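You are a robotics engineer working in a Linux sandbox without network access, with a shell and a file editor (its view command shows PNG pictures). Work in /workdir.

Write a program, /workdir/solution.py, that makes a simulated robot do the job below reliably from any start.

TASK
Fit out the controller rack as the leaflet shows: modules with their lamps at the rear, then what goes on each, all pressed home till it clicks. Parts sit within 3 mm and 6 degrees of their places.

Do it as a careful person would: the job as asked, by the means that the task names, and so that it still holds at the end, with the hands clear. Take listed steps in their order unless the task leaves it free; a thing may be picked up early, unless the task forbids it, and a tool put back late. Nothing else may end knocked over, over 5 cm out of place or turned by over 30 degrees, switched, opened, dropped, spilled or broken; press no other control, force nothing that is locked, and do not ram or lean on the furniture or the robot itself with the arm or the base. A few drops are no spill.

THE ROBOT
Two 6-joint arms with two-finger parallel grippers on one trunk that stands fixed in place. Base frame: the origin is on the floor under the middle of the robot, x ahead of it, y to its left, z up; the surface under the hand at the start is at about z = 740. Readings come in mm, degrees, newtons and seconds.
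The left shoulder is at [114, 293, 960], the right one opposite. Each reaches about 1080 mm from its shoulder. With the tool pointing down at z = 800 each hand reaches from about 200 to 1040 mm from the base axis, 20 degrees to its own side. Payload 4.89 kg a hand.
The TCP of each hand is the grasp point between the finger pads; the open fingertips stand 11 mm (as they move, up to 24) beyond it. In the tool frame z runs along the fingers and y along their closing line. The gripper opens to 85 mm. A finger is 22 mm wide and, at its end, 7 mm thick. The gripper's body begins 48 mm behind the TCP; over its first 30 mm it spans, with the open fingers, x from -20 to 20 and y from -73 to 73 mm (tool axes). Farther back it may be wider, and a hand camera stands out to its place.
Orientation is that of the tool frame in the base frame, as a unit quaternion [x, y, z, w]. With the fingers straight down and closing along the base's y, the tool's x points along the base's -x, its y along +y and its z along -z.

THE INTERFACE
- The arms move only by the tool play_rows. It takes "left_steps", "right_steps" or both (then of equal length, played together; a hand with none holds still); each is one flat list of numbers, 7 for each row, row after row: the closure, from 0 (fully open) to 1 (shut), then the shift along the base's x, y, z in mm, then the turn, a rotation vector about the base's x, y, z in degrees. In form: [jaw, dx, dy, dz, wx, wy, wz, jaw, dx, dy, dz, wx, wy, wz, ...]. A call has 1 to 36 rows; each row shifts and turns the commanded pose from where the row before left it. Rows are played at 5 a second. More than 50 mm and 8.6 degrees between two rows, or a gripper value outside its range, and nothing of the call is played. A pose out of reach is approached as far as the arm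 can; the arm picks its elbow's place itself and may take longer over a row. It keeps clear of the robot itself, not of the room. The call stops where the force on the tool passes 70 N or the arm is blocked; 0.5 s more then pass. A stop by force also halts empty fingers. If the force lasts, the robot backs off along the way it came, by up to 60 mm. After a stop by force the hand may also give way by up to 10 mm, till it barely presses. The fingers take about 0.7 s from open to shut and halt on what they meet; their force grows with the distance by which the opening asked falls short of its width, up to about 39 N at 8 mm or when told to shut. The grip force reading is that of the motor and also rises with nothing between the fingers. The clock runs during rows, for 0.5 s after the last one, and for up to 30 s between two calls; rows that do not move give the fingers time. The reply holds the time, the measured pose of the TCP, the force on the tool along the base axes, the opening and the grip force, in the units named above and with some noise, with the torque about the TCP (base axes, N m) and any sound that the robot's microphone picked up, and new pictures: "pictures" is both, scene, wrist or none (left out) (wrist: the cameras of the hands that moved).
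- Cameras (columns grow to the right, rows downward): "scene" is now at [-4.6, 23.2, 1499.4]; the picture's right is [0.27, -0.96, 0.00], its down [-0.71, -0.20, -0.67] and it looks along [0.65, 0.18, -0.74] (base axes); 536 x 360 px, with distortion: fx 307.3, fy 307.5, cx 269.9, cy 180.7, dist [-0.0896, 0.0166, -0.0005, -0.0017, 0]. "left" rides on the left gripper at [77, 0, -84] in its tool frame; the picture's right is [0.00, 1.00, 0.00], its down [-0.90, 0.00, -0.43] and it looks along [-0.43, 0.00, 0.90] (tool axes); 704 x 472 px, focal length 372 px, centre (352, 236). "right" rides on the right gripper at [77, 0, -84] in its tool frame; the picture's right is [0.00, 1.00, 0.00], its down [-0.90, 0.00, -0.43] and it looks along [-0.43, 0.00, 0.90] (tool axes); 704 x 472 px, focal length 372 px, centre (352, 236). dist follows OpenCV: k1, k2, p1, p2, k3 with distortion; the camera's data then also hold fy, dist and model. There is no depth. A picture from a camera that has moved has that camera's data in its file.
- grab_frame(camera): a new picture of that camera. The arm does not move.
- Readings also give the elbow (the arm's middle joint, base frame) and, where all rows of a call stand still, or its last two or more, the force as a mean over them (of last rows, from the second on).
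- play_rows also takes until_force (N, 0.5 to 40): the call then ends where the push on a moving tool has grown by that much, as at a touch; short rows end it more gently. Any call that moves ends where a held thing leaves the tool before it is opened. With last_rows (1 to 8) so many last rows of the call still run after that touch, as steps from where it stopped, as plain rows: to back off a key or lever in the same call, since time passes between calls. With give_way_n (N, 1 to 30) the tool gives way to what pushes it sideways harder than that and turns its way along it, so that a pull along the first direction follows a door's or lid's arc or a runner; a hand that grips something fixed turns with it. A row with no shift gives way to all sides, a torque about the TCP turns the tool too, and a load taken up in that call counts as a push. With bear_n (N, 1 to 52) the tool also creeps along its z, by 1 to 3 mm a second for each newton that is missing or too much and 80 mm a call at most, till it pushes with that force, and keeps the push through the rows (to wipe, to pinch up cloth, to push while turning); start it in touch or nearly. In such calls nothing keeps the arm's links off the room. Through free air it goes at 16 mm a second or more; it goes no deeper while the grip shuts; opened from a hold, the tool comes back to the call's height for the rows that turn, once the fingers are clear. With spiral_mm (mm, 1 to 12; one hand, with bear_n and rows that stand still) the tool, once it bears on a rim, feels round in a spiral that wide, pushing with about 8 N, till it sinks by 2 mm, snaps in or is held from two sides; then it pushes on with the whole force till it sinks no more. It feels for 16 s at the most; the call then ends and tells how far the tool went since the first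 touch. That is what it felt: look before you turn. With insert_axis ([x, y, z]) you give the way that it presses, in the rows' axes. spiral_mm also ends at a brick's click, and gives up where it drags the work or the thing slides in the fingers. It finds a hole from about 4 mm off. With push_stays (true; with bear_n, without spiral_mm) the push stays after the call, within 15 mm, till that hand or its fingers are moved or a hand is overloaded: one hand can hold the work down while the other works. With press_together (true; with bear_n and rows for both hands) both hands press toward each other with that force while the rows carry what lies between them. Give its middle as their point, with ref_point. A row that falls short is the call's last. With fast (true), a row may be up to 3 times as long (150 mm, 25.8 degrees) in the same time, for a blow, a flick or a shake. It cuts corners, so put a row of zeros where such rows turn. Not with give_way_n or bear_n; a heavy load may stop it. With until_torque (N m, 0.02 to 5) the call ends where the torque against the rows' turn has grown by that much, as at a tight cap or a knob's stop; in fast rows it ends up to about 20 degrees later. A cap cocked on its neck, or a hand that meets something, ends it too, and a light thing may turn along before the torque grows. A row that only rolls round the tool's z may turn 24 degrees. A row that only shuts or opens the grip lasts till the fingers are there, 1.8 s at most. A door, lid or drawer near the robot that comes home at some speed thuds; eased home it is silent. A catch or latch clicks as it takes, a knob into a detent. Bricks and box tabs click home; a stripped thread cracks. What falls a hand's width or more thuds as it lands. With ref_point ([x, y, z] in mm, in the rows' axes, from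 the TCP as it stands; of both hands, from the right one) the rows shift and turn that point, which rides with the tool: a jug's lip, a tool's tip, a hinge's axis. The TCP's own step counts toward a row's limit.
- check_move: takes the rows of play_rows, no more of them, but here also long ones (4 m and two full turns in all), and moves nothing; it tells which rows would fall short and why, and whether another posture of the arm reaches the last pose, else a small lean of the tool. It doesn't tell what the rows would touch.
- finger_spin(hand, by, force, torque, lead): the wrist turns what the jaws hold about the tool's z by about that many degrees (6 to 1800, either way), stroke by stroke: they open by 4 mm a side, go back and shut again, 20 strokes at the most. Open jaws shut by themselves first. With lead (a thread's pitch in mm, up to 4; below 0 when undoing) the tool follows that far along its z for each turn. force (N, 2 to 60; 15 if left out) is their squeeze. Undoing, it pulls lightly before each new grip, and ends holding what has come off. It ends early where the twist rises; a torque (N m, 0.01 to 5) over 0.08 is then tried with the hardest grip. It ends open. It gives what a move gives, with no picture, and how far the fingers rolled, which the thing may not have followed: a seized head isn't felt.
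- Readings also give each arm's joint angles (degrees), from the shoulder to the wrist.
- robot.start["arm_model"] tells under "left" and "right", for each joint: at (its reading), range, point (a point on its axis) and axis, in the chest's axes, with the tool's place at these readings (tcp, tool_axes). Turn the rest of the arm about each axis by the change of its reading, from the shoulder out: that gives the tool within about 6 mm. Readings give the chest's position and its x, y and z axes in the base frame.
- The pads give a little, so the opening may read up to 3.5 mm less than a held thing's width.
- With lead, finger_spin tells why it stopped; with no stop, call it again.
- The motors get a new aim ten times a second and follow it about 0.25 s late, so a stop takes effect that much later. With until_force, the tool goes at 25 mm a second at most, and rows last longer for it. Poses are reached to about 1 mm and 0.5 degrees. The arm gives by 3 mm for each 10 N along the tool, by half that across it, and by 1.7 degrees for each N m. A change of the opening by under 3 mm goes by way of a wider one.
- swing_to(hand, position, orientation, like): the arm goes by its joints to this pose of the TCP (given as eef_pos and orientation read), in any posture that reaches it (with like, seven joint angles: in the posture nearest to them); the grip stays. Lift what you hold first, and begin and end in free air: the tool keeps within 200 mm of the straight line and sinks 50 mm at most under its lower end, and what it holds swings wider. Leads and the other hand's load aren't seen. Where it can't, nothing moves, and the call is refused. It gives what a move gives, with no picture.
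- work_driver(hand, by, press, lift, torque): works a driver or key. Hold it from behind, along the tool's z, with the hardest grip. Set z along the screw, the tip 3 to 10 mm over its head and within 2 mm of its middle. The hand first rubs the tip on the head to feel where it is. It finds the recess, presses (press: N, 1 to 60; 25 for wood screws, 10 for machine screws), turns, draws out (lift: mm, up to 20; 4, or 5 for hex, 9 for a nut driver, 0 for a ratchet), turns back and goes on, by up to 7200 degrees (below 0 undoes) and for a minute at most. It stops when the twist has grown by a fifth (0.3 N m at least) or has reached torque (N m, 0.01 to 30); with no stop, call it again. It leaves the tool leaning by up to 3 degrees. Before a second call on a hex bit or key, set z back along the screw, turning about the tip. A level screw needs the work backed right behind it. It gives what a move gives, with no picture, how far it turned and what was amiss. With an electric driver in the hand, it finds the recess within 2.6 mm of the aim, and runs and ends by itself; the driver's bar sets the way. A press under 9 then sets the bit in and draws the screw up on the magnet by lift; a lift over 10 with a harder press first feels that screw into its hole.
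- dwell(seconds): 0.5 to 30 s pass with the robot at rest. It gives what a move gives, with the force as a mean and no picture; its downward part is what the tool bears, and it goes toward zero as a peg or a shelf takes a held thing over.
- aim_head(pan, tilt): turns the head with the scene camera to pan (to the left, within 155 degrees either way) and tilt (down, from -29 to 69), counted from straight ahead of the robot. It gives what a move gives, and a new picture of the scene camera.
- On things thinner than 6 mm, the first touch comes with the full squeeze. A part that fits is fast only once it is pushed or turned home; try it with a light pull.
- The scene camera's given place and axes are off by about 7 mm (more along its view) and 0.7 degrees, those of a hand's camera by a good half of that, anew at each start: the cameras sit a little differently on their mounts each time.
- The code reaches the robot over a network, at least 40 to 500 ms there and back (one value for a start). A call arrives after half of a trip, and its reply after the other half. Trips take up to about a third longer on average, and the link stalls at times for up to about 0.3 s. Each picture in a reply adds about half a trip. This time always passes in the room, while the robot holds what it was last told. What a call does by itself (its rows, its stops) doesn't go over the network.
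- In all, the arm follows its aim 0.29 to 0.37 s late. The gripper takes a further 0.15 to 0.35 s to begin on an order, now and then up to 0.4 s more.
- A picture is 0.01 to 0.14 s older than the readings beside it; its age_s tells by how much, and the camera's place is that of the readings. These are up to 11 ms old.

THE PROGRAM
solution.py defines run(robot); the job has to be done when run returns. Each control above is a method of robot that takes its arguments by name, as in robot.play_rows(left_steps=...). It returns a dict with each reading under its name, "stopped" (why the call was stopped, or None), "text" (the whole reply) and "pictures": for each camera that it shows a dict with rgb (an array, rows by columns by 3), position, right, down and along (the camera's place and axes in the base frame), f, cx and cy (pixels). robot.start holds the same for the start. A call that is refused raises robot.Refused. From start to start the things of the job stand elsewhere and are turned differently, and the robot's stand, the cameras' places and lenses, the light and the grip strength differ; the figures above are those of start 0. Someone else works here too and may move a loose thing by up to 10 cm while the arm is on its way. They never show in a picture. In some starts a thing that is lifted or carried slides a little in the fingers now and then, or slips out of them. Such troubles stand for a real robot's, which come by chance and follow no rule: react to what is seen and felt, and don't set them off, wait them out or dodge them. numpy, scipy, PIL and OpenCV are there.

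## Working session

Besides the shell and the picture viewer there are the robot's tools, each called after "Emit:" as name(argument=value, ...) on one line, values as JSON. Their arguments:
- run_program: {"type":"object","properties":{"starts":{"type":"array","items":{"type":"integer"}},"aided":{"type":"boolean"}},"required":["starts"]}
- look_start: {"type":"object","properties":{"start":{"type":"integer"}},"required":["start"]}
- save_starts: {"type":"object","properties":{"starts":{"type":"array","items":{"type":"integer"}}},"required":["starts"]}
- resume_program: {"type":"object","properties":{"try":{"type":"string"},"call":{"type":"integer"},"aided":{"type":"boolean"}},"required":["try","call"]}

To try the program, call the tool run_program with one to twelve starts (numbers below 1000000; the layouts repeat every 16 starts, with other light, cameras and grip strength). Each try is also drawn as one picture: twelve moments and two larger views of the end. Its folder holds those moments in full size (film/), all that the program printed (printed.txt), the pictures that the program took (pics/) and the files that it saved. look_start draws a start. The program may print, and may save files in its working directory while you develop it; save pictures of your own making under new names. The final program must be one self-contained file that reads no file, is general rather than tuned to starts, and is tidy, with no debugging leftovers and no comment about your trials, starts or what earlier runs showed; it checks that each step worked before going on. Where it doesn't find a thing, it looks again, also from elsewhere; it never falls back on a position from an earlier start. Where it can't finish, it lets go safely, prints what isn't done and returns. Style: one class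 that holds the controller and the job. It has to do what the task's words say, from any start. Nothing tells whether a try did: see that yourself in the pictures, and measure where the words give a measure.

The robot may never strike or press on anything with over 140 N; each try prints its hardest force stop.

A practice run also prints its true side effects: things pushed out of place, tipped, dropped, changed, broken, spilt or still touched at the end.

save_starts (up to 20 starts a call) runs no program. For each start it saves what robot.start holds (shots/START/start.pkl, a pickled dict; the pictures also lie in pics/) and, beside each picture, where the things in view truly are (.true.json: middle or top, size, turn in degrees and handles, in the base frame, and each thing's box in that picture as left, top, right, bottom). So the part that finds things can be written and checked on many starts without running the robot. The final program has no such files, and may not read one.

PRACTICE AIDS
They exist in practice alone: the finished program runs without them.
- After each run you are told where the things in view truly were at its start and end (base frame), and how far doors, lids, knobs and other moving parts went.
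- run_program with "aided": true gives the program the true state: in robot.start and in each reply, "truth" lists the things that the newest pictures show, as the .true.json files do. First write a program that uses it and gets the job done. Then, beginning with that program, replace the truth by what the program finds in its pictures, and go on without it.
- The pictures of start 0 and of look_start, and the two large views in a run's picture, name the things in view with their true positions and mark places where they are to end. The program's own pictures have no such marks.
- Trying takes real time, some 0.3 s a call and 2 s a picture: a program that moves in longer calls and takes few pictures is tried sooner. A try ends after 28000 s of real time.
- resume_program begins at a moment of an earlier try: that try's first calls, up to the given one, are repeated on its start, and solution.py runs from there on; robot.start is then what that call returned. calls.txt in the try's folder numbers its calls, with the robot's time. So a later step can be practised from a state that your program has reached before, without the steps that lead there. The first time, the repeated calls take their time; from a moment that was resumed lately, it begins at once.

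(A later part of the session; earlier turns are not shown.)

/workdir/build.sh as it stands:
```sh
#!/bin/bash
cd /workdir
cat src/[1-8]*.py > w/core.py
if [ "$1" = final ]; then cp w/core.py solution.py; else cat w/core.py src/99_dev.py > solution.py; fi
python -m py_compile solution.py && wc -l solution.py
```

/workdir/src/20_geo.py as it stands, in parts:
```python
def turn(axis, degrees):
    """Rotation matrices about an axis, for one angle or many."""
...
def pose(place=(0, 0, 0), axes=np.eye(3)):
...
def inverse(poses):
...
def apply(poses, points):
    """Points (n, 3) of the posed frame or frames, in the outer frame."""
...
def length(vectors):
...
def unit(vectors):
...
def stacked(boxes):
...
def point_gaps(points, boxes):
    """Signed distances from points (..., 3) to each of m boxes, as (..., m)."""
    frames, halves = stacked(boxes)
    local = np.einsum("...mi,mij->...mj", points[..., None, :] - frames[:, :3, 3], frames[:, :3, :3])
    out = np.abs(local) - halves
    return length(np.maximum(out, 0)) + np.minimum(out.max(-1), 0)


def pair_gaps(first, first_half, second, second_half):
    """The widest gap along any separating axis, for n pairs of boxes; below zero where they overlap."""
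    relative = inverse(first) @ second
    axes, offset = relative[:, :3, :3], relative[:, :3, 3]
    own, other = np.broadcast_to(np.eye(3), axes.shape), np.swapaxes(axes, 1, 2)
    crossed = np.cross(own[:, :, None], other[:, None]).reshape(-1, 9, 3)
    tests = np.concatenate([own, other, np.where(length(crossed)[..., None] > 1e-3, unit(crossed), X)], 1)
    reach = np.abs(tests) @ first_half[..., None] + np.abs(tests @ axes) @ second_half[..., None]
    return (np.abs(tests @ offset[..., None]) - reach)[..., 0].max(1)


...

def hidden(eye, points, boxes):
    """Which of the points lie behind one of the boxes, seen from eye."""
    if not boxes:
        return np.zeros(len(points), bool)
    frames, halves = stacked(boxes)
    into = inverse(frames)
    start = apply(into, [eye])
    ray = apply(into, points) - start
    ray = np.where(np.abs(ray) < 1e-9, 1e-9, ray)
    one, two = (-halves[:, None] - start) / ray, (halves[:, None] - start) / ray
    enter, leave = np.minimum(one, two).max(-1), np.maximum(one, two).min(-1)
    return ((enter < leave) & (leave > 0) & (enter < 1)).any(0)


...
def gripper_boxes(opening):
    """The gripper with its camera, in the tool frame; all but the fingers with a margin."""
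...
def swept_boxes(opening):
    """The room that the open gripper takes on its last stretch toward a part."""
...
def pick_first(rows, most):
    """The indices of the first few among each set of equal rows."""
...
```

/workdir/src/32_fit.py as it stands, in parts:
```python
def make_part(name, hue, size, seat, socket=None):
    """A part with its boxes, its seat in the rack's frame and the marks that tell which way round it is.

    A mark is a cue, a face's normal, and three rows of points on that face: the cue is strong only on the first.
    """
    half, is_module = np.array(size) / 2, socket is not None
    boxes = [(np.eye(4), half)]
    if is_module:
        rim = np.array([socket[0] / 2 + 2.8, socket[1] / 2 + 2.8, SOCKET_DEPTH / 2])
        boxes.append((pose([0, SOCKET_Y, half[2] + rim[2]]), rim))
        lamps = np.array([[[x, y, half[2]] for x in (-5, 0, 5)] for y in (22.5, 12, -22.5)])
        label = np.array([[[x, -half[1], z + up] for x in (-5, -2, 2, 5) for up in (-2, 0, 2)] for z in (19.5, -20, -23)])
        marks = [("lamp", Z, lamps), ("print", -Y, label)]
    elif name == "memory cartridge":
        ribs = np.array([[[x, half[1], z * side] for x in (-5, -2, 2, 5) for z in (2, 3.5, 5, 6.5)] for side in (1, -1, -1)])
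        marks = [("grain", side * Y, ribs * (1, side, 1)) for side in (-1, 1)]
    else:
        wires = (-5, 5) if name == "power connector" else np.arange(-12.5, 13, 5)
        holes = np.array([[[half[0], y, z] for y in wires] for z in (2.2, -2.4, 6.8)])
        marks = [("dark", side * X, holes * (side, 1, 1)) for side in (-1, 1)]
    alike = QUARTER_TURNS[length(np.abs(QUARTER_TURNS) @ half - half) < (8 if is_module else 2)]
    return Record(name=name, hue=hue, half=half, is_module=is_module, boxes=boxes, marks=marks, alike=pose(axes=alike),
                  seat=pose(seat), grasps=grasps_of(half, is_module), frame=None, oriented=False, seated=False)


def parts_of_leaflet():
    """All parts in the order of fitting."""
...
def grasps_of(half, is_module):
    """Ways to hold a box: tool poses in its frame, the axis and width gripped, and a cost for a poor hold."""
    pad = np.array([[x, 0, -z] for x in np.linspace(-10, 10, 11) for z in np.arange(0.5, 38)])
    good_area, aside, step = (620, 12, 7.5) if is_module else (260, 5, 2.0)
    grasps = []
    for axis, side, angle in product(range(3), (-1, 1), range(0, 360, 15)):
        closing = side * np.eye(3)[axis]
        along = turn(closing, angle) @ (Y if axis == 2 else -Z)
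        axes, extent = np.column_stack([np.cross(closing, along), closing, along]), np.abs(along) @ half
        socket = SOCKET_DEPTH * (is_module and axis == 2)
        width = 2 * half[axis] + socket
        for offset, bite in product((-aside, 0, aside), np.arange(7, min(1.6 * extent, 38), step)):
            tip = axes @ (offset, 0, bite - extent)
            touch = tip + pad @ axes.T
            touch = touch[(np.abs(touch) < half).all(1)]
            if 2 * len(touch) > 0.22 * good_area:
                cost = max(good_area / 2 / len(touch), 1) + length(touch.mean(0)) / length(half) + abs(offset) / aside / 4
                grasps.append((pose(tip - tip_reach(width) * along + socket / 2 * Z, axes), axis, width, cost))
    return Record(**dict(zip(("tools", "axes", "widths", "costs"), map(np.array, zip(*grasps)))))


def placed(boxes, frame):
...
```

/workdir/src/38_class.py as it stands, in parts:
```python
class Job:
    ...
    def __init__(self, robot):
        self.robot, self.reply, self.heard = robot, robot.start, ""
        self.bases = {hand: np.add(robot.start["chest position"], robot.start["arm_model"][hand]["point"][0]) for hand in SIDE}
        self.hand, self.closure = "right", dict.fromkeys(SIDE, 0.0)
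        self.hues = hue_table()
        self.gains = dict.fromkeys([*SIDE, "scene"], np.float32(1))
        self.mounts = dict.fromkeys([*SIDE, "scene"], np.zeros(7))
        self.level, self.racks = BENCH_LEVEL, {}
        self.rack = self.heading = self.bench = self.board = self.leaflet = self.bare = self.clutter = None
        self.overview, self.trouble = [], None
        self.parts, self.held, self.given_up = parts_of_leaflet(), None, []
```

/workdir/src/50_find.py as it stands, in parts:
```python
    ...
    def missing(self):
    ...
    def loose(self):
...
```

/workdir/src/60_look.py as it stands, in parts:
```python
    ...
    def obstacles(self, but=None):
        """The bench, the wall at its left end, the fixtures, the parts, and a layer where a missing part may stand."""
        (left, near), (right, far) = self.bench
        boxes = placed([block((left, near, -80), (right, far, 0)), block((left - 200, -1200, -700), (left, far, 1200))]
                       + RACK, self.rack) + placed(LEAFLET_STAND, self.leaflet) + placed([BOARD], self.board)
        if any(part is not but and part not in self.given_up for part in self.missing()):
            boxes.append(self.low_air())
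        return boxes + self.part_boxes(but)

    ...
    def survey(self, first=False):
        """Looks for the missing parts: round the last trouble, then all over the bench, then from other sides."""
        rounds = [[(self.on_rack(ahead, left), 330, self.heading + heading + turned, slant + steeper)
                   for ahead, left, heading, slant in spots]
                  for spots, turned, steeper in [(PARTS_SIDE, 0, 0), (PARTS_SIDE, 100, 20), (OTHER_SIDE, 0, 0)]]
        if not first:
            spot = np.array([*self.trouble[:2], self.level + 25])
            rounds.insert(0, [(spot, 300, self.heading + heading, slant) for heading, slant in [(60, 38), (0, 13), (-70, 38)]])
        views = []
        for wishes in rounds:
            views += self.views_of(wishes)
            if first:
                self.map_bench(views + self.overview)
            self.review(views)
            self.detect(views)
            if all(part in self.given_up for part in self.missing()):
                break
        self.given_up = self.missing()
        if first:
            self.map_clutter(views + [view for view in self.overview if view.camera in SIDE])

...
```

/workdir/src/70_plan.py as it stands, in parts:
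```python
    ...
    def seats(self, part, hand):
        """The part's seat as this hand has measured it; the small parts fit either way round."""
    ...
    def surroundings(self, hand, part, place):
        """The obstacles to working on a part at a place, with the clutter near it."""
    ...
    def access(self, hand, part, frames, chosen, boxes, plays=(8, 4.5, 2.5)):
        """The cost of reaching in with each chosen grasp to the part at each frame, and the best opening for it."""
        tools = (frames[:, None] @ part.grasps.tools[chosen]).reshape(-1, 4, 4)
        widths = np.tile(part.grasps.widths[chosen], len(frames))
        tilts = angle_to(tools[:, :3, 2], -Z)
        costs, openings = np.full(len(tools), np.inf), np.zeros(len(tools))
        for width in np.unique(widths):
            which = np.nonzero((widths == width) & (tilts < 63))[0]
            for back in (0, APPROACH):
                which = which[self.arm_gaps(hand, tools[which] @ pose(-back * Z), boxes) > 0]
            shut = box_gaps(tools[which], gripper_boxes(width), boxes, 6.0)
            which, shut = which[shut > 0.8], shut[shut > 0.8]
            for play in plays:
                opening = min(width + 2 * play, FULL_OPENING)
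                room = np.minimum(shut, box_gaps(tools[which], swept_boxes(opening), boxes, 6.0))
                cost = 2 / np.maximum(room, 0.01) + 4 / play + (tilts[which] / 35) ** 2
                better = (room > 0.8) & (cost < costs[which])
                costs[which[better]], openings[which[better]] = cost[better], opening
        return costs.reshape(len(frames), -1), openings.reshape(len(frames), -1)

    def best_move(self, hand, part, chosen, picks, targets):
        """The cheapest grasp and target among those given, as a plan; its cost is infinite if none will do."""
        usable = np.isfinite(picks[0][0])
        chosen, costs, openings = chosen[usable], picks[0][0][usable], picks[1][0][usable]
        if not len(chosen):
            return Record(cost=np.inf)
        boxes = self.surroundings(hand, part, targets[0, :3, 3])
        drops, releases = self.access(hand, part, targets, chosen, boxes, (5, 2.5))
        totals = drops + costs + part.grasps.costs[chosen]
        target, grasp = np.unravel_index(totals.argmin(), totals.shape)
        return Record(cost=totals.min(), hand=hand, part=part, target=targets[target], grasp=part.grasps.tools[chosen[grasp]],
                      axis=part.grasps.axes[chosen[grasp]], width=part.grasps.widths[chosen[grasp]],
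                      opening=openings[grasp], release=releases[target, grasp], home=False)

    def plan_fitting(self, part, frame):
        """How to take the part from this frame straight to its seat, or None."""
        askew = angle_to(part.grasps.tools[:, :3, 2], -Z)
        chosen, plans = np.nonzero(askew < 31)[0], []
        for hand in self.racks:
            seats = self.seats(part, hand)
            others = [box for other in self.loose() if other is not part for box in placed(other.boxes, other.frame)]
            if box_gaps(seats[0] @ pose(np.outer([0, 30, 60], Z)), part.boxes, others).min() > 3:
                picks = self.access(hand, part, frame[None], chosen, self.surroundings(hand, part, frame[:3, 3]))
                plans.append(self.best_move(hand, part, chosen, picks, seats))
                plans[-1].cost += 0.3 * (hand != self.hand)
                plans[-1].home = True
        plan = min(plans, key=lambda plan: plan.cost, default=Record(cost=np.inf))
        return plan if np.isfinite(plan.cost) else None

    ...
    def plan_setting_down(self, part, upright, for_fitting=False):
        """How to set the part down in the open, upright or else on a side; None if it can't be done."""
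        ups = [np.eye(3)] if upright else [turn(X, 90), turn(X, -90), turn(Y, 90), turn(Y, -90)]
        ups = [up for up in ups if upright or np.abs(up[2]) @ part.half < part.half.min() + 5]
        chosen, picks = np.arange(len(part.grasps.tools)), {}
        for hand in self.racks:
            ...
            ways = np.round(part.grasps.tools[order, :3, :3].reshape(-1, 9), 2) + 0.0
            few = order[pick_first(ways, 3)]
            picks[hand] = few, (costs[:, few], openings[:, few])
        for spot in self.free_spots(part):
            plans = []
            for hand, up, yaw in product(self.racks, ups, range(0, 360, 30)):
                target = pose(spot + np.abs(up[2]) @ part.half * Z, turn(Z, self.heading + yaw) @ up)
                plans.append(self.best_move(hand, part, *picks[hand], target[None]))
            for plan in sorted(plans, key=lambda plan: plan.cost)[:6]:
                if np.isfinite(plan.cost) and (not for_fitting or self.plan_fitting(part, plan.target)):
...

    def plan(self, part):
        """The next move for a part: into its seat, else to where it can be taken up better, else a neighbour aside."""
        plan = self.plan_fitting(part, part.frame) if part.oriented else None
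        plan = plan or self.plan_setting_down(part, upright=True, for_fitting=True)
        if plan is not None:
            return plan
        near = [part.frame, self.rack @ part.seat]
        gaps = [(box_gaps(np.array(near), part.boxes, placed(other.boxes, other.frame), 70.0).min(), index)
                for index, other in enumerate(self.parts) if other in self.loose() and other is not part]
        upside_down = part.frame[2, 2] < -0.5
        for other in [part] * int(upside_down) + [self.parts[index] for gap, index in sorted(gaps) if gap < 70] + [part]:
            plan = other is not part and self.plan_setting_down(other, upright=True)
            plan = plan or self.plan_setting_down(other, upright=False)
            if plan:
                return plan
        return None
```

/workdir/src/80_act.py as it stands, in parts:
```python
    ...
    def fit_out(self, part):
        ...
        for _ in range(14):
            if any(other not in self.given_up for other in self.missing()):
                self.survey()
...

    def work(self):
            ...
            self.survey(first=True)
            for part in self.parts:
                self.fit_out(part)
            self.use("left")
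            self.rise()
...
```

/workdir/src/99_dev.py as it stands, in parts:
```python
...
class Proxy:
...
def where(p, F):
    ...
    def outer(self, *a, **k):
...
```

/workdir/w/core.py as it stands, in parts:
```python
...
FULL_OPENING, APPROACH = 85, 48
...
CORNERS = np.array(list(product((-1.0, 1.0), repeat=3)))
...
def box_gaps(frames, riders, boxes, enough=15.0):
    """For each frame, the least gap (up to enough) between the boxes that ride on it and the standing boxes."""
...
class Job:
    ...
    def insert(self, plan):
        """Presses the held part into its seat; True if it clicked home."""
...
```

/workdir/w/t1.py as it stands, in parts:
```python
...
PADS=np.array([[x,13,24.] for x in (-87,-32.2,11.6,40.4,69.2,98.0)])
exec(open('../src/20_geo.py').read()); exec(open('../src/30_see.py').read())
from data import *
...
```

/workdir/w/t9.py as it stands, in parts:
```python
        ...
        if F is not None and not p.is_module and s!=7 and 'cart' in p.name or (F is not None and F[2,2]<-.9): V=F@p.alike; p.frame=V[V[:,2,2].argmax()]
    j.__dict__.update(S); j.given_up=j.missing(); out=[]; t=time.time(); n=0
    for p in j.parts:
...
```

```bash
cd /workdir; python - <<'EOF'
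import re
def sub(f,*pairs):
    s=open('src/'+f).read()
    for a,b in pairs:
        assert a in s,(f,a)
        s=s.replace(a,b)
    open('src/'+f,'w').write(s)
open('w/sub.py','w').write('''def sub(f,*pairs):
    s=open('/workdir/src/'+f).read()
    for a,b in pairs:
        assert a in s,(f,a)
        s=s.replace(a,b)
    open('/workdir/src/'+f,'w').write(s)
''')
sub('32_fit.py',("for x in np.linspace(-10, 10, 11) for z","for x in np.arange(-10.5, 11) for z"),("if 2 * len(touch) >","if len(touch) >"),("good_area / 2 / len(touch)","good_area / len(touch)"),
 ("frame=None, oriented=False, seated=False)","frame=None, oriented=False, seated=False,\n                  given_up=False)"))
sub('38_class.py',("self.parts, self.held, self.given_up = parts_of_leaflet(), None, []","self.parts, self.held = parts_of_leaflet(), None"))
sub('60_look.py',("part is not but and part not in self.given_up for","part is not but and not part.given_up for"),("all(part in self.given_up for part","all(part.given_up for part"),
 ("        self.given_up = self.missing()\n","        for part in self.parts:\n            part.given_up = part.frame is None\n"))
sub('80_act.py',("any(other not in self.given_up for","any(not other.given_up for"))
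sub('70_plan.py',('''        plan = self.plan_fitting(part, part.frame) if part.oriented else None
        plan = plan or self.plan_setting_down(part, upright=True, for_fitting=True)
''','''        plan = self.plan_fitting(part, part.frame) if part.oriented else None
        if plan is None or plan.cost > 8:
            plan = self.plan_setting_down(part, upright=True, for_fitting=True) or plan
'''),('''        near = [part.frame, self.rack @ part.seat]
        gaps = [(box_gaps(np.array(near), part.boxes, placed(other.boxes, other.frame), 70.0).min(), index)
                for index, other in enumerate(self.parts) if other in self.loose() and other is not part]
        upside_down = part.frame[2, 2] < -0.5
        for other in [part] * int(upside_down) + [self.parts[index] for gap, index in sorted(gaps) if gap < 70] + [part]:
''','''
        def gap(other):
            places = np.array([part.frame, self.rack @ part.seat])
            return box_gaps(places, part.boxes, placed(other.boxes, other.frame), 70.0).min()

        neighbours = sorted((other for other in self.loose() if other is not part and gap(other) < 70), key=gap)
        upside_down = part.frame[2, 2] < -0.5
        for other in [part] + neighbours if upside_down else neighbours + [part]:
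'''))
EOF
./build.sh; cd w;  export OMP_NUM_THREADS=1 OPENBLAS_NUM_THREADS=1; sed -i 's/ or s==0//; s/j.given_up=j.missing(); //' t9.py; (python t9.py 1 2 3 4 > o1.txt 2>&1 & python t9.py 5 6 7 15 > o2.txt 2>&1; wait); cat o1.txt o2.txt
```

```text
1388 solution.py
1 t 53 n 14 
    for power module: analogue l bench c4.6 w56 o72 r66 ask30 tilt 26/30 tip [-2.  0. -4.] 
    counter  r HOME c3.8 w56 o72 r66 ask0 tilt 0/0 tip [0. 0. 2.] 
    terminal r bench c9.9 w34 o50 r44 ask60 tilt 30/60 tip [-1.  0.  1.] 
    terminal r HOME c3.4 w12 o28 r22 ask0 tilt 0/0 tip [0. 0. 0.] 
    terminal l HOME c6.9 w34 o50 r44 ask30 tilt 30/30 tip [-4.  0.  4.]
2 t 53 n 16 
    for output module: power co l bench c5.5 w24 o40 r34 ask30 tilt 32/30 tip [ 6.  0. -1.] 
    output m l bench c4.6 w56 o72 r66 ask105 tilt 16/15 tip [-3.  0.  1.] 
    output m r bench c7.6 w56 o72 r66 ask45 tilt 45/45 tip [0. 0. 0.] 
    output m r HOME c3.5 w56 o72 r66 ask0 tilt 0/0 tip [0. 0. 2.] 
    analogue r HOME c3.5 w56 o72 r66 ask0 tilt 1/0 tip [0. 0. 2.] 
    counter  l bench c3.3 w56 o72 r66 ask0 tilt 1/0 tip [ 0.  0. -6.] 
    counter  r HOME c3.8 w56 o72 r66 ask0 tilt 0/0 tip [0. 0. 2.] 
    terminal r HOME c3.7 w12 o28 r22 ask0 tilt 1/0 tip [0. 0. 2.] 
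    terminal r HOME c4.2 w34 o50 r44 ask0 tilt 1/0 tip [ 0.  0. -2.] 
    terminal r HOME c4.2 w34 o50 r44 ask0 tilt 1/0 tip [ 0.  0. -2.] 
    terminal r HOME c4.2 w34 o50 r44 ask0 tilt 1/0 tip [ 0.  0. -2.] 
    memory c r HOME c3.8 w10 o26 r20 ask0 tilt 3/0 tip [0. 0. 2.] 
    power co r HOME c3.5 w14 o30 r24 ask0 tilt 0/0 tip [0. 0. 0.]
3 t 54 n 14 
    terminal r bench c3.9 w22 o38 r32 ask90 tilt 2/0 tip [1. 0. 0.] 
    terminal r bench c9.9 w34 o50 r44 ask60 tilt 30/60 tip [-1.  0.  1.] 
    terminal r HOME c4.3 w34 o50 r44 ask0 tilt 0/0 tip [0. 0. 0.]
4 t 21 n 12
5 t 60 n 15 
    for terminal block: power co l bench c4.0 w24 o40 r34 ask15 tilt 16/15 tip [-1.  0. -2.] 
    terminal l bench c5.1 w34 o50 r44 ask90 tilt 2/0 tip [-3.  0.  5.] 
    terminal r bench c9.9 w34 o50 r44 ask60 tilt 30/60 tip [1. 0. 1.] 
    terminal r HOME c3.4 w12 o28 r22 ask0 tilt 0/0 tip [0. 0. 0.] 
    terminal r HOME c4.3 w34 o50 r44 ask0 tilt 0/0 tip [0. 0. 0.] 
    terminal r HOME c5.2 w34 o50 r44 ask15 tilt 16/15 tip [0. 0. 1.]
6 t 70 n 12 
    counter  r HOME c3.9 w56 o72 r66 ask15 tilt 15/15 tip [-1.  0. -4.] 
    terminal r HOME c3.4 w12 o28 r22 ask0 tilt 0/0 tip [0. 0. 0.] 
    terminal r HOME c4.8 w34 o50 r44 ask0 tilt 0/0 tip [ 5.  0. -2.] 
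    memory c r HOME c3.5 w10 o26 r20 ask0 tilt 1/0 tip [0. 0. 0.] 
    power co r HOME c3.4 w14 o30 r24 ask0 tilt 0/0 tip [0. 0. 0.]
7 t 85 n 18 
    for input module: terminal r bench c3.1 w12 o28 r22 ask0 tilt 1/0 tip [ 0.  0. -4.] 
    for input module: counter  l bench c3.3 w56 o72 r66 ask0 tilt 1/0 tip [ 0.  0. -6.] 
    for input module: analogue r bench c3.3 w56 o72 r66 ask0 tilt 0/0 tip [ 0.  0. -6.] 
    input mo l bench c4.1 w56 o72 r66 ask90 tilt 0/0 tip [-3.  0.  0.] 
    memory c l bench c10.2 w22 o31 r32 ask60 tilt 31/30 tip [ 0. -3. -4.] 
    memory c r bench c4.4 w22 o38 r32 ask90 tilt 0/0 tip [0. 2. 0.] 
    memory c l bench c11.8 w22 o38 r32 ask30 tilt 60/30 tip [ 0. -6.  0.]
15 t 36 n 13 
    power co r bench c9.2 w24 o40 r34 ask60 tilt 30/60 tip [0. 0. 0.] 
    power co r HOME c3.6 w14 o30 r24 ask0 tilt 0/0 tip [0. 0. 0.]
```

```bash
cd /workdir; python - <<'EOF'
import sys; sys.path.insert(0,'w')
from sub import sub
s=open('src/20_geo.py').read()
a=s.index('def pair_gaps'); b=s.index('def hidden')
s=s[:a]+'''def pair_gaps(first, first_half, second, second_half, enough):
    """The widest gap along any separating axis, for n pairs of boxes; below zero where they overlap."""
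    relative = inverse(first) @ second
    axes, offset = relative[:, :3, :3], relative[:, :3, 3]

    def widest(tests, which):
        reach = np.abs(tests) @ first_half[:, None] + np.abs(tests @ axes[which]) @ second_half[which, :, None]
        return (np.abs(tests @ offset[which, :, None]) - reach)[..., 0].max(1)

    own, other = np.broadcast_to(np.eye(3), axes.shape), np.swapaxes(axes, 1, 2)
    gaps = widest(np.concatenate([own, other], 1), slice(None))
    close = np.nonzero((gaps < enough) & (gaps > -15))[0]
    crossed = np.cross(own[close, :, None], other[close, None]).reshape(-1, 9, 3)
    gaps[close] = np.maximum(gaps[close], widest(np.where(length(crossed)[..., None] > 1e-3, unit(crossed), X), close))
    return gaps


def box_gaps(frames, riders, boxes, enough=15.0, hopeless=-np.inf):
    """For each frame, the least gap (up to enough) between the boxes that ride on it and the standing boxes."""
    gaps = np.full(len(frames), enough)
    for rider, half in riders:
        live = np.nonzero(gaps > hopeless)[0]
        if len(live) and boxes:
            posed = frames[live] @ rider
            middle = posed[:, :3, 3].mean(0)
            reach = length(posed[:, :3, 3] - middle).max() + length(half) + enough
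            near = [box for box, gap in zip(boxes, point_gaps(middle, boxes)) if gap < reach] or boxes[:1]
            places, halves = stacked(near)
            which, box = np.nonzero(point_gaps(posed[:, :3, 3], near) < length(half) + enough)
            np.minimum.at(gaps, live[which], pair_gaps(posed[which], half, places[box], halves[box], enough))
    return gaps


'''+s[b:]
s=s.replace('''    local = np.einsum("...mi,mij->...mj", points[..., None, :] - frames[:, :3, 3], frames[:, :3, :3])
    out = np.abs(local) - halves
''','''    into = inverse(frames)[:, :3].reshape(-1, 4)
    out = np.abs(points @ into[:, :3].T + into[:, 3]).reshape(*points.shape[:-1], len(boxes), 3) - halves
''')
open('src/20_geo.py','w').write(s)
sub('32_fit.py',("good_area, aside, step = (620, 12, 7.5) if is_module else (260, 5, 2.0)","good_area, offsets, step = (620, (-12, 0, 12), 7.5) if is_module else (260, range(-8, 9, 2), 1.5)"),
 ("product((-aside, 0, aside), np.arange(7,","product(offsets, np.arange(7,"),(" + abs(offset) / aside / 4"," + abs(offset) / 40"))
sub('70_plan.py',("boxes, 6.0)\n            which,","boxes, 6.0, 0.8)\n            which,"),("swept_boxes(opening), boxes, 6.0)","swept_boxes(opening), boxes, 6.0, 0.8)"),
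('''            for back in (0, APPROACH):
''','''            corners = np.concatenate([apply(frame, CORNERS * half) for frame, half in gripper_boxes(width)])
            which = which[(tools[which, 2, :3] @ corners.T).min(1, initial=0) + tools[which, 2, 3] > self.level + 0.8]
            for back in (0, APPROACH):
'''),
("        chosen, plans = np.nonzero(askew < 31)[0], []\n","        chosen, plans = np.nonzero((askew < 31) & (part.grasps.costs < 4.5))[0], []\n"),
('''            seats = self.seats(part, hand)
            others = [box for other in self.loose() if other is not part for box in placed(other.boxes, other.frame)]
            if box_gaps(seats[0] @ pose(np.outer([0, 30, 60], Z)), part.boxes, others).min() > 3:
                picks = self.access(hand, part, frame[None], chosen, self.surroundings(hand, part, frame[:3, 3]))
                plans.append(self.best_move(hand, part, chosen, picks, seats))
                plans[-1].cost += 0.3 * (hand != self.hand)
                plans[-1].home = True
''','''            picks = self.access(hand, part, frame[None], chosen, self.surroundings(hand, part, frame[:3, 3]))
            plans.append(self.best_move(hand, part, chosen, picks, self.seats(part, hand)))
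            plans[-1].home = True
'''),
("totals = drops + costs + part.grasps.costs[chosen]","totals = drops + costs + part.grasps.costs[chosen] + 0.7 * (hand != self.hand)"),
("pick_first(ways, 3)","pick_first(ways, 8)"),
('''            for hand, up, yaw in product(self.racks, ups, range(0, 360, 30)):
                target = pose(spot + np.abs(up[2]) @ part.half * Z, turn(Z, self.heading + yaw) @ up)
                plans.append(self.best_move(hand, part, *picks[hand], target[None]))
''','''            for hand, up, yaws in product(self.racks, ups, np.arange(0, 360, 30).reshape(3, 4).T):
                targets = pose(spot + np.abs(up[2]) @ part.half * Z, turn(Z, self.heading + yaws) @ up)
                plans.append(self.best_move(hand, part, *picks[hand], targets))
'''))
s=open('src/70_plan.py').read()
a=s.index('    def plan(self')
s=s[:a]+'''    def plan(self, part):
        """The next move for a part: into its seat, else to where it can be taken up better, else a neighbour aside."""
        def gap(other, places):
            return box_gaps(places, part.boxes, placed(other.boxes, other.frame), 70.0).min()

        chute = self.rack @ part.seat @ pose(np.outer([0, 30, 60], Z))
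        others = [other for other in self.loose() if other is not part]
        in_the_way = [other for other in others if gap(other, chute) < 3]
        if not in_the_way:
            plan = self.plan_fitting(part, part.frame) if part.oriented else None
            if plan is None or plan.cost > 8:
                plan = self.plan_setting_down(part, upright=True, for_fitting=True) or plan
            if plan is None and part.frame[2, 2] < 0.8:
                plan = self.plan_setting_down(part, upright=False)
            if plan is not None:
                return plan
            places = np.array([part.frame, chute[0]])
            in_the_way = sorted((other for other in others if gap(other, places) < 70), key=lambda other: gap(other, places))
        for other in in_the_way:
            plan = self.plan_setting_down(other, upright=True) or self.plan_setting_down(other, upright=False)
            if plan is not None:
                return plan
        return None
'''
open('src/70_plan.py','w').write(s)
EOF
./build.sh; cd w;  export OMP_NUM_THREADS=1 OPENBLAS_NUM_THREADS=1; (python t9.py 1 2 3 0 > o1.txt 2>&1 & python t9.py 5 6 7 15 > o2.txt 2>&1; wait); cat o1.txt o2.txt
```

```text
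1397 solution.py
1 t 18 n 14 
    for power module: analogue l bench c4.6 w56 o72 r66 ask30 tilt 26/30 tip [-2.  0. -4.] 
    counter  r HOME c4.2 w56 o72 r66 ask0 tilt 0/0 tip [0. 0. 2.] 
    terminal r bench c10.2 w34 o50 r44 ask45 tilt 45/45 tip [-4.  0. -1.] 
    terminal r HOME c3.4 w12 o28 r22 ask0 tilt 0/0 tip [0. 0. 0.] 
    terminal l HOME c7.0 w34 o50 r44 ask30 tilt 30/30 tip [-7.  0.  4.]
2 t 18 n 15 
    output m l bench c4.6 w56 o72 r66 ask105 tilt 16/15 tip [-3.  0.  1.] 
    output m l bench c7.6 w56 o72 r66 ask45 tilt 45/45 tip [0. 0. 0.] 
    counter  l bench c3.3 w56 o72 r66 ask0 tilt 1/0 tip [ 0.  0. -6.] 
    counter  r HOME c4.2 w56 o72 r66 ask0 tilt 0/0 tip [0. 0. 2.] 
    terminal r HOME c3.7 w12 o28 r22 ask0 tilt 1/0 tip [0. 0. 1.] 
    terminal r HOME c4.4 w34 o50 r44 ask0 tilt 1/0 tip [0. 0. 0.] 
    terminal r HOME c4.4 w34 o50 r44 ask0 tilt 1/0 tip [0. 0. 0.] 
    terminal r HOME c4.2 w34 o50 r44 ask0 tilt 1/0 tip [ 0.  0. -2.] 
    memory c r HOME c3.8 w10 o26 r20 ask0 tilt 3/0 tip [0. 0. 1.] 
    power co l HOME c6.9 w24 o40 r34 ask30 tilt 32/30 tip [5. 0. 3.]
3 t 20 n 14 
    terminal l bench c3.9 w22 o38 r32 ask90 tilt 2/0 tip [1. 0. 0.] 
    terminal l bench c10.2 w34 o50 r44 ask45 tilt 45/45 tip [-4.  0. -1.]
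0 t 17 n 13 
    terminal l bench c10.4 w34 o50 r44 ask60 tilt 31/60 tip [-2.  0.  1.]
5 t 28 n 15 
    terminal l bench c4.9 w34 o50 r44 ask90 tilt 2/0 tip [-2.  0.  6.] 
    terminal l bench c3.9 w34 o50 r44 ask90 tilt 0/0 tip [-1.  0.  0.] 
    terminal l bench c3.9 w34 o50 r44 ask90 tilt 0/0 tip [-1.  0.  0.] 
    terminal l bench c3.9 w34 o50 r44 ask90 tilt 0/0 tip [-1.  0.  0.]
6 t 29 n 12 
    counter  r HOME c4.3 w56 o72 r66 ask15 tilt 15/15 tip [-1.  0. -4.] 
    terminal r HOME c3.4 w12 o28 r22 ask0 tilt 0/0 tip [0. 0. 0.]
7 t 21 n 16 
    input mo l bench c4.1 w56 o72 r66 ask90 tilt 0/0 tip [-3.  0.  0.] 
    input mo l bench c7.6 w56 o72 r66 ask45 tilt 45/45 tip [0. 0. 0.] 
    memory c l bench c7.4 w22 o27 r32 ask90 tilt 1/0 tip [0. 2. 8.] 
    memory c l bench c12.2 w22 o38 r32 ask45 tilt 45/45 tip [ 0. -4. -2.]
15 t 12 n 13 
    power co l bench c9.2 w24 o40 r34 ask30 tilt 60/30 tip [-5.  0. -3.]
```

```bash
cd /workdir && ls && wc -l src/* && cat build.sh && cat src/10_head.py src/20_geo.py
```

```text
__pycache__
build.sh
pics
runs
shots
solution.py
src
start0
w
   61 src/10_head.py
  169 src/20_geo.py
   91 src/30_see.py
  180 src/32_fit.py
   16 src/38_class.py
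  150 src/40_motion.py
  233 src/50_find.py
  129 src/60_look.py
  119 src/70_plan.py
  176 src/80_act.py
   73 src/99_dev.py
 1397 total
#!/bin/bash
cd /workdir
cat src/[1-8]*.py > w/core.py
if [ "$1" = final ]; then cp w/core.py solution.py; else cat w/core.py src/99_dev.py > solution.py; fi
python -m py_compile solution.py && wc -l solution.py
"""Fits out the controller rack as its leaflet shows.

Lengths are in mm, angles in degrees, forces in N. A pose is a 4 x 4 matrix, in the base frame unless said otherwise.
A part's frame has x across its width, y toward its rear and z up, with the origin in the middle of its body.
"""
from itertools import combinations, permutations, product
from types import SimpleNamespace as Record

import cv2
import numpy as np
from scipy import ndimage
from scipy.optimize import least_squares
from scipy.spatial import cKDTree
from scipy.spatial.transform import Rotation

X, Y, Z = np.eye(3)
DOWN = np.diag([-1.0, 1.0, -1.0])
SIDE = {"left": 1, "right": -1}

# The arm and its gripper.
UPPER_ARM, FOREARM, WRIST_OFFSET, WRIST_LINK, WRIST_TO_TCP = 425, 392, 134, 100, 242
FULL_OPENING, APPROACH = 85, 48
CAMERA_SLANT = 25.5
CAMERA_PLACE = np.array([77.0, 0.0, -84.5])
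CAMERA_AXES = np.array([[0, -0.9025, -0.4307], [1, 0, 0], [0, -0.4307, 0.9025]])

# Colours, each a stretch of (log(red / green), log(blue / green)) with its spread, once the bench top is BENCH_RGB.
BENCH_RGB = np.float32([92, 120, 118])
HUES = {"bench": ((-0.265, -0.03), (-0.235, -0.01), 0.035), "board": ((0.1, -0.24), (0.15, -0.33), 0.05),
        "grey": ((-0.11, 0.11), (0.03, -0.05), 0.06), "blue": ((-0.35, 0.44), (-1.6, 1.05), 0.12),
        "yellow": ((0.04, -0.65), (0.1, -1.3), 0.1), "orange": ((0.45, -0.55), (0.6, -1.0), 0.1),
        "red": ((0.42, 0.0), (0.95, -0.05), 0.12), "green": ((-0.45, -0.21), (-0.8, -0.38), 0.07),
        "lamp": ((-0.33, -0.48), (-0.55, -0.85), 0.08)}

# The rack's frame lies on the bench under its middle, x along the row of slots, y toward the rear.
SLOTS = (-87.0, -32.2, 11.6, 40.4, 69.2, 98.0)
SLOT_FLOOR, SLOT_DEPTH, SOCKET_DEPTH, SOCKET_Y = 24, 8, 6, -4
PADS, PAD_AREA = np.array([[x, 13, SLOT_FLOOR] for x in SLOTS]), 12 * 22

# The leaflet's list, slot by slot: name, colour and size of the module, then of what goes on it.
LEAFLET = [(("power module", "grey", (44, 56, 62)), ("power connector", "orange", (14, 24, 22))),
           (("processor module", "grey", (52, 56, 62)), ("memory cartridge", "blue", (22, 10, 22))),
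           (("input module", "yellow", (22, 56, 62)), ("terminal block", "green", (12, 34, 22))),
           (("output module", "red", (22, 56, 62)), ("terminal block", "green", (12, 34, 22))),
           (("analogue module", "blue", (22, 56, 62)), ("terminal block", "green", (12, 34, 22))),
           (("counter module", "grey", (22, 56, 62)), ("terminal block", "green", (12, 34, 22)))]
FITTING_ORDER = (2, 3, 4, 5, 1, 0)

BENCH_LEVEL, PART_HEIGHT = 740, 80

# Views of the rack's pads: mm to the left of its middle, distance, heading, slant.
RACK_VIEWS = [(-110, 290, 0, 0), (0, 230, -75, 26), (0, 230, 0, 38), (0, 190, 0, 13), (0, 230, 75, 26), (110, 290, 0, 0)]
# Views of the bench: mm ahead of the rack and to its left, heading, slant.
PARTS_SIDE = [(-120, 130, 0, 13), (40, 130, 0, 13), (150, 230, -30, 26), (200, 450, 10, 26), (40, 370, 0, 0),
              (30, 560, 40, 26), (-130, 540, 40, 13), (-130, 340, 0, 0)]
OTHER_SIDE = [(0, 0, 0, 50), (0, 0, -90, 38), (-150, -100, 0, 13), (-100, -300, -30, 13), (120, -250, -30, 26),
              (330, 560, 10, 38)]

CORNERS = np.array(list(product((-1.0, 1.0), repeat=3)))
EDGES = np.array([pair for pair in combinations(range(8), 2) if pair[0] ^ pair[1] in (1, 2, 4)])
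QUARTER_TURNS = np.round(Rotation.create_group("O").as_matrix())


def turn(axis, degrees):
    """Rotation matrices about an axis, for one angle or many."""
    return Rotation.from_rotvec(np.multiply.outer(degrees, axis), degrees=True).as_matrix()


def pose(place=(0, 0, 0), axes=np.eye(3)):
    place, axes = np.asarray(place, float), np.asarray(axes, float)
    result = np.zeros(np.broadcast_shapes(place.shape[:-1], axes.shape[:-2]) + (4, 4))
    result[..., :3, :3], result[..., :3, 3], result[..., 3, 3] = axes, place, 1
    return result


def inverse(poses):
    axes = np.swapaxes(poses[..., :3, :3], -1, -2)
    return pose(-(axes @ poses[..., :3, 3:])[..., 0], axes)


def apply(poses, points):
    """Points (n, 3) of the posed frame or frames, in the outer frame."""
    return np.asarray(points, float) @ np.swapaxes(poses[..., :3, :3], -1, -2) + poses[..., None, :3, 3]


def nudged(start, change):
    """The pose shifted by change[:3] and turned about its own origin by the rotation vector change[3:]."""
    change = np.asarray(change, float)
    spin = Rotation.from_rotvec(change[..., 3:].reshape(-1, 3), degrees=True).as_matrix()
    return pose(start[..., :3, 3] + change[..., :3], spin.reshape(change.shape[:-1] + (3, 3)) @ start[..., :3, :3])


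def difference(start, end):
    """The change that nudges start into end."""
    spin = Rotation.from_matrix(end[..., :3, :3] @ np.swapaxes(start[..., :3, :3], -1, -2))
    return np.concatenate([end[..., :3, 3] - start[..., :3, 3], spin.as_rotvec(degrees=True)], -1)


def length(vectors):
    return np.linalg.norm(vectors, axis=-1)


def unit(vectors):
    return vectors / np.maximum(length(vectors), 1e-9)[..., None]


def angle_to(vectors, direction):
    return np.degrees(np.arccos(np.clip(vectors @ direction, -1, 1)))


def wrapped(degrees):
    return (degrees + 180) % 360 - 180


def block(low, high, frame=np.eye(4)):
    """A box as (pose, half sizes), from two opposite corners in the given frame."""
    low, high = np.asarray(low, float), np.asarray(high, float)
    return frame @ pose((low + high) / 2), np.abs(high - low) / 2


def stacked(boxes):
    return np.array([box[0] for box in boxes]), np.array([box[1] for box in boxes])


def point_gaps(points, boxes):
    """Signed distances from points (..., 3) to each of m boxes, as (..., m)."""
    frames, halves = stacked(boxes)
    into = inverse(frames)[:, :3].reshape(-1, 4)
    out = np.abs(points @ into[:, :3].T + into[:, 3]).reshape(*points.shape[:-1], len(boxes), 3) - halves
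    return length(np.maximum(out, 0)) + np.minimum(out.max(-1), 0)


def pair_gaps(first, first_half, second, second_half, enough):
    """The widest gap along any separating axis, for n pairs of boxes; below zero where they overlap."""
    relative = inverse(first) @ second
    axes, offset = relative[:, :3, :3], relative[:, :3, 3]

    def widest(tests, which):
        reach = np.abs(tests) @ first_half[:, None] + np.abs(tests @ axes[which]) @ second_half[which, :, None]
        return (np.abs(tests @ offset[which, :, None]) - reach)[..., 0].max(1)

    own, other = np.broadcast_to(np.eye(3), axes.shape), np.swapaxes(axes, 1, 2)
    gaps = widest(np.concatenate([own, other], 1), slice(None))
    close = np.nonzero((gaps < enough) & (gaps > -15))[0]
    crossed = np.cross(own[close, :, None], other[close, None]).reshape(-1, 9, 3)
    gaps[close] = np.maximum(gaps[close], widest(np.where(length(crossed)[..., None] > 1e-3, unit(crossed), X), close))
    return gaps


def box_gaps(frames, riders, boxes, enough=15.0, hopeless=-np.inf):
    """For each frame, the least gap (up to enough) between the boxes that ride on it and the standing boxes."""
    gaps = np.full(len(frames), enough)
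    for rider, half in riders:
        live = np.nonzero(gaps > hopeless)[0]
        if len(live) and boxes:
            posed = frames[live] @ rider
            middle = posed[:, :3, 3].mean(0)
            reach = length(posed[:, :3, 3] - middle).max() + length(half) + enough
            near = [box for box, gap in zip(boxes, point_gaps(middle, boxes)) if gap < reach] or boxes[:1]
            places, halves = stacked(near)
            which, box = np.nonzero(point_gaps(posed[:, :3, 3], near) < length(half) + enough)
            np.minimum.at(gaps, live[which], pair_gaps(posed[which], half, places[box], halves[box], enough))
    return gaps


def hidden(eye, points, boxes):
    """Which of the points lie behind one of the boxes, seen from eye."""
    if not boxes:
        return np.zeros(len(points), bool)
    frames, halves = stacked(boxes)
    into = inverse(frames)
    start = apply(into, [eye])
    ray = apply(into, points) - start
    ray = np.where(np.abs(ray) < 1e-9, 1e-9, ray)
    one, two = (-halves[:, None] - start) / ray, (halves[:, None] - start) / ray
    enter, leave = np.minimum(one, two).max(-1), np.maximum(one, two).min(-1)
    return ((enter < leave) & (leave > 0) & (enter < 1)).any(0)


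def tip_reach(opening):
    """How far the fingertips stand beyond the TCP; they swing on 57.5 mm links."""
    return np.sqrt(57.5 ** 2 - (opening / 2 - 5.5) ** 2) - 33


def finger_boxes(opening):
    tip, inner = tip_reach(opening), opening / 2
    return [block((-half, side * near, top), (half, side * far, bottom)) for side in (-1, 1)
            for half, near, far, top, bottom in [(11, inner, inner + 7, tip - 38, tip),
                                                 (9, inner + 7, inner + 13.5, tip - 38, tip - 6),
                                                 (18, inner, inner + 21, tip - 50, tip - 35),
                                                 (15, inner + 15, inner + 32, tip - 62, tip - 42),
                                                 (20, inner * 0.55, inner + 15, -60, tip - 50)]]


def gripper_boxes(opening):
    """The gripper with its camera, in the tool frame; all but the fingers with a margin."""
    body = [block((-22, -43, -102), (22, 43, -47)), block((-17, -74, -98), (17, 74, -52)),
            block((-41, -41, -165), (41, 41, -97)), block((-59, -21, -123), (-28, 21, -77)),
            block((36, -9, -128), (70, 9, -100)), block((59, -18, -119), (103, 18, -78))]
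    return finger_boxes(opening) + body


def swept_boxes(opening):
    """The room that the open gripper takes on its last stretch toward a part."""
    return [(pose(-APPROACH / 2 * Z) @ frame, half + APPROACH / 2 * Z) for frame, half in gripper_boxes(opening)]


def pick_first(rows, most):
    """The indices of the first few among each set of equal rows."""
    kinds = np.unique(rows, axis=0, return_inverse=True)[1].ravel()
    return np.concatenate([np.nonzero(kinds == kind)[0][:most] for kind in range(kinds.max() + 1)])


def lean_and_yaw(axes):
    """Splits tool axes into a lean from straight down (a rotation vector) and a yaw."""
    lean = unit(np.cross(-Z, axes[:, 2])) * angle_to(axes[:, 2], -Z)
    flat = Rotation.from_rotvec(lean, degrees=True).as_matrix().T @ axes @ DOWN
    return lean, np.degrees(np.arctan2(flat[1, 0], flat[0, 0]))


def tool_axes(lean, yaw):
    return Rotation.from_rotvec(lean, degrees=True).as_matrix() @ turn(Z, yaw) @ DOWN


# The fixtures, as boxes in their own frames. The rack: its plate, its body, the rim of its slots and its earth block.
RACK = [block((-135, -65, 0), (135, 65, 4)), block((-115, -40, 0), (115, 40, SLOT_FLOOR)),
        block((-112.5, -31.5, 0), (112.5, 31.5, SLOT_FLOOR + SLOT_DEPTH)), block((-118, -59, 0), (-90, -45, 18))]
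BOARD = block((-175, -90, 0), (175, 90, 8))
LEAFLET_SHEET = block((-210, 0, 0), (210, 3, 306), pose(axes=turn(X, -30)))
LEAFLET_STAND = [LEAFLET_SHEET, block((-210, 0, 0), (210, 195, 4))]
```

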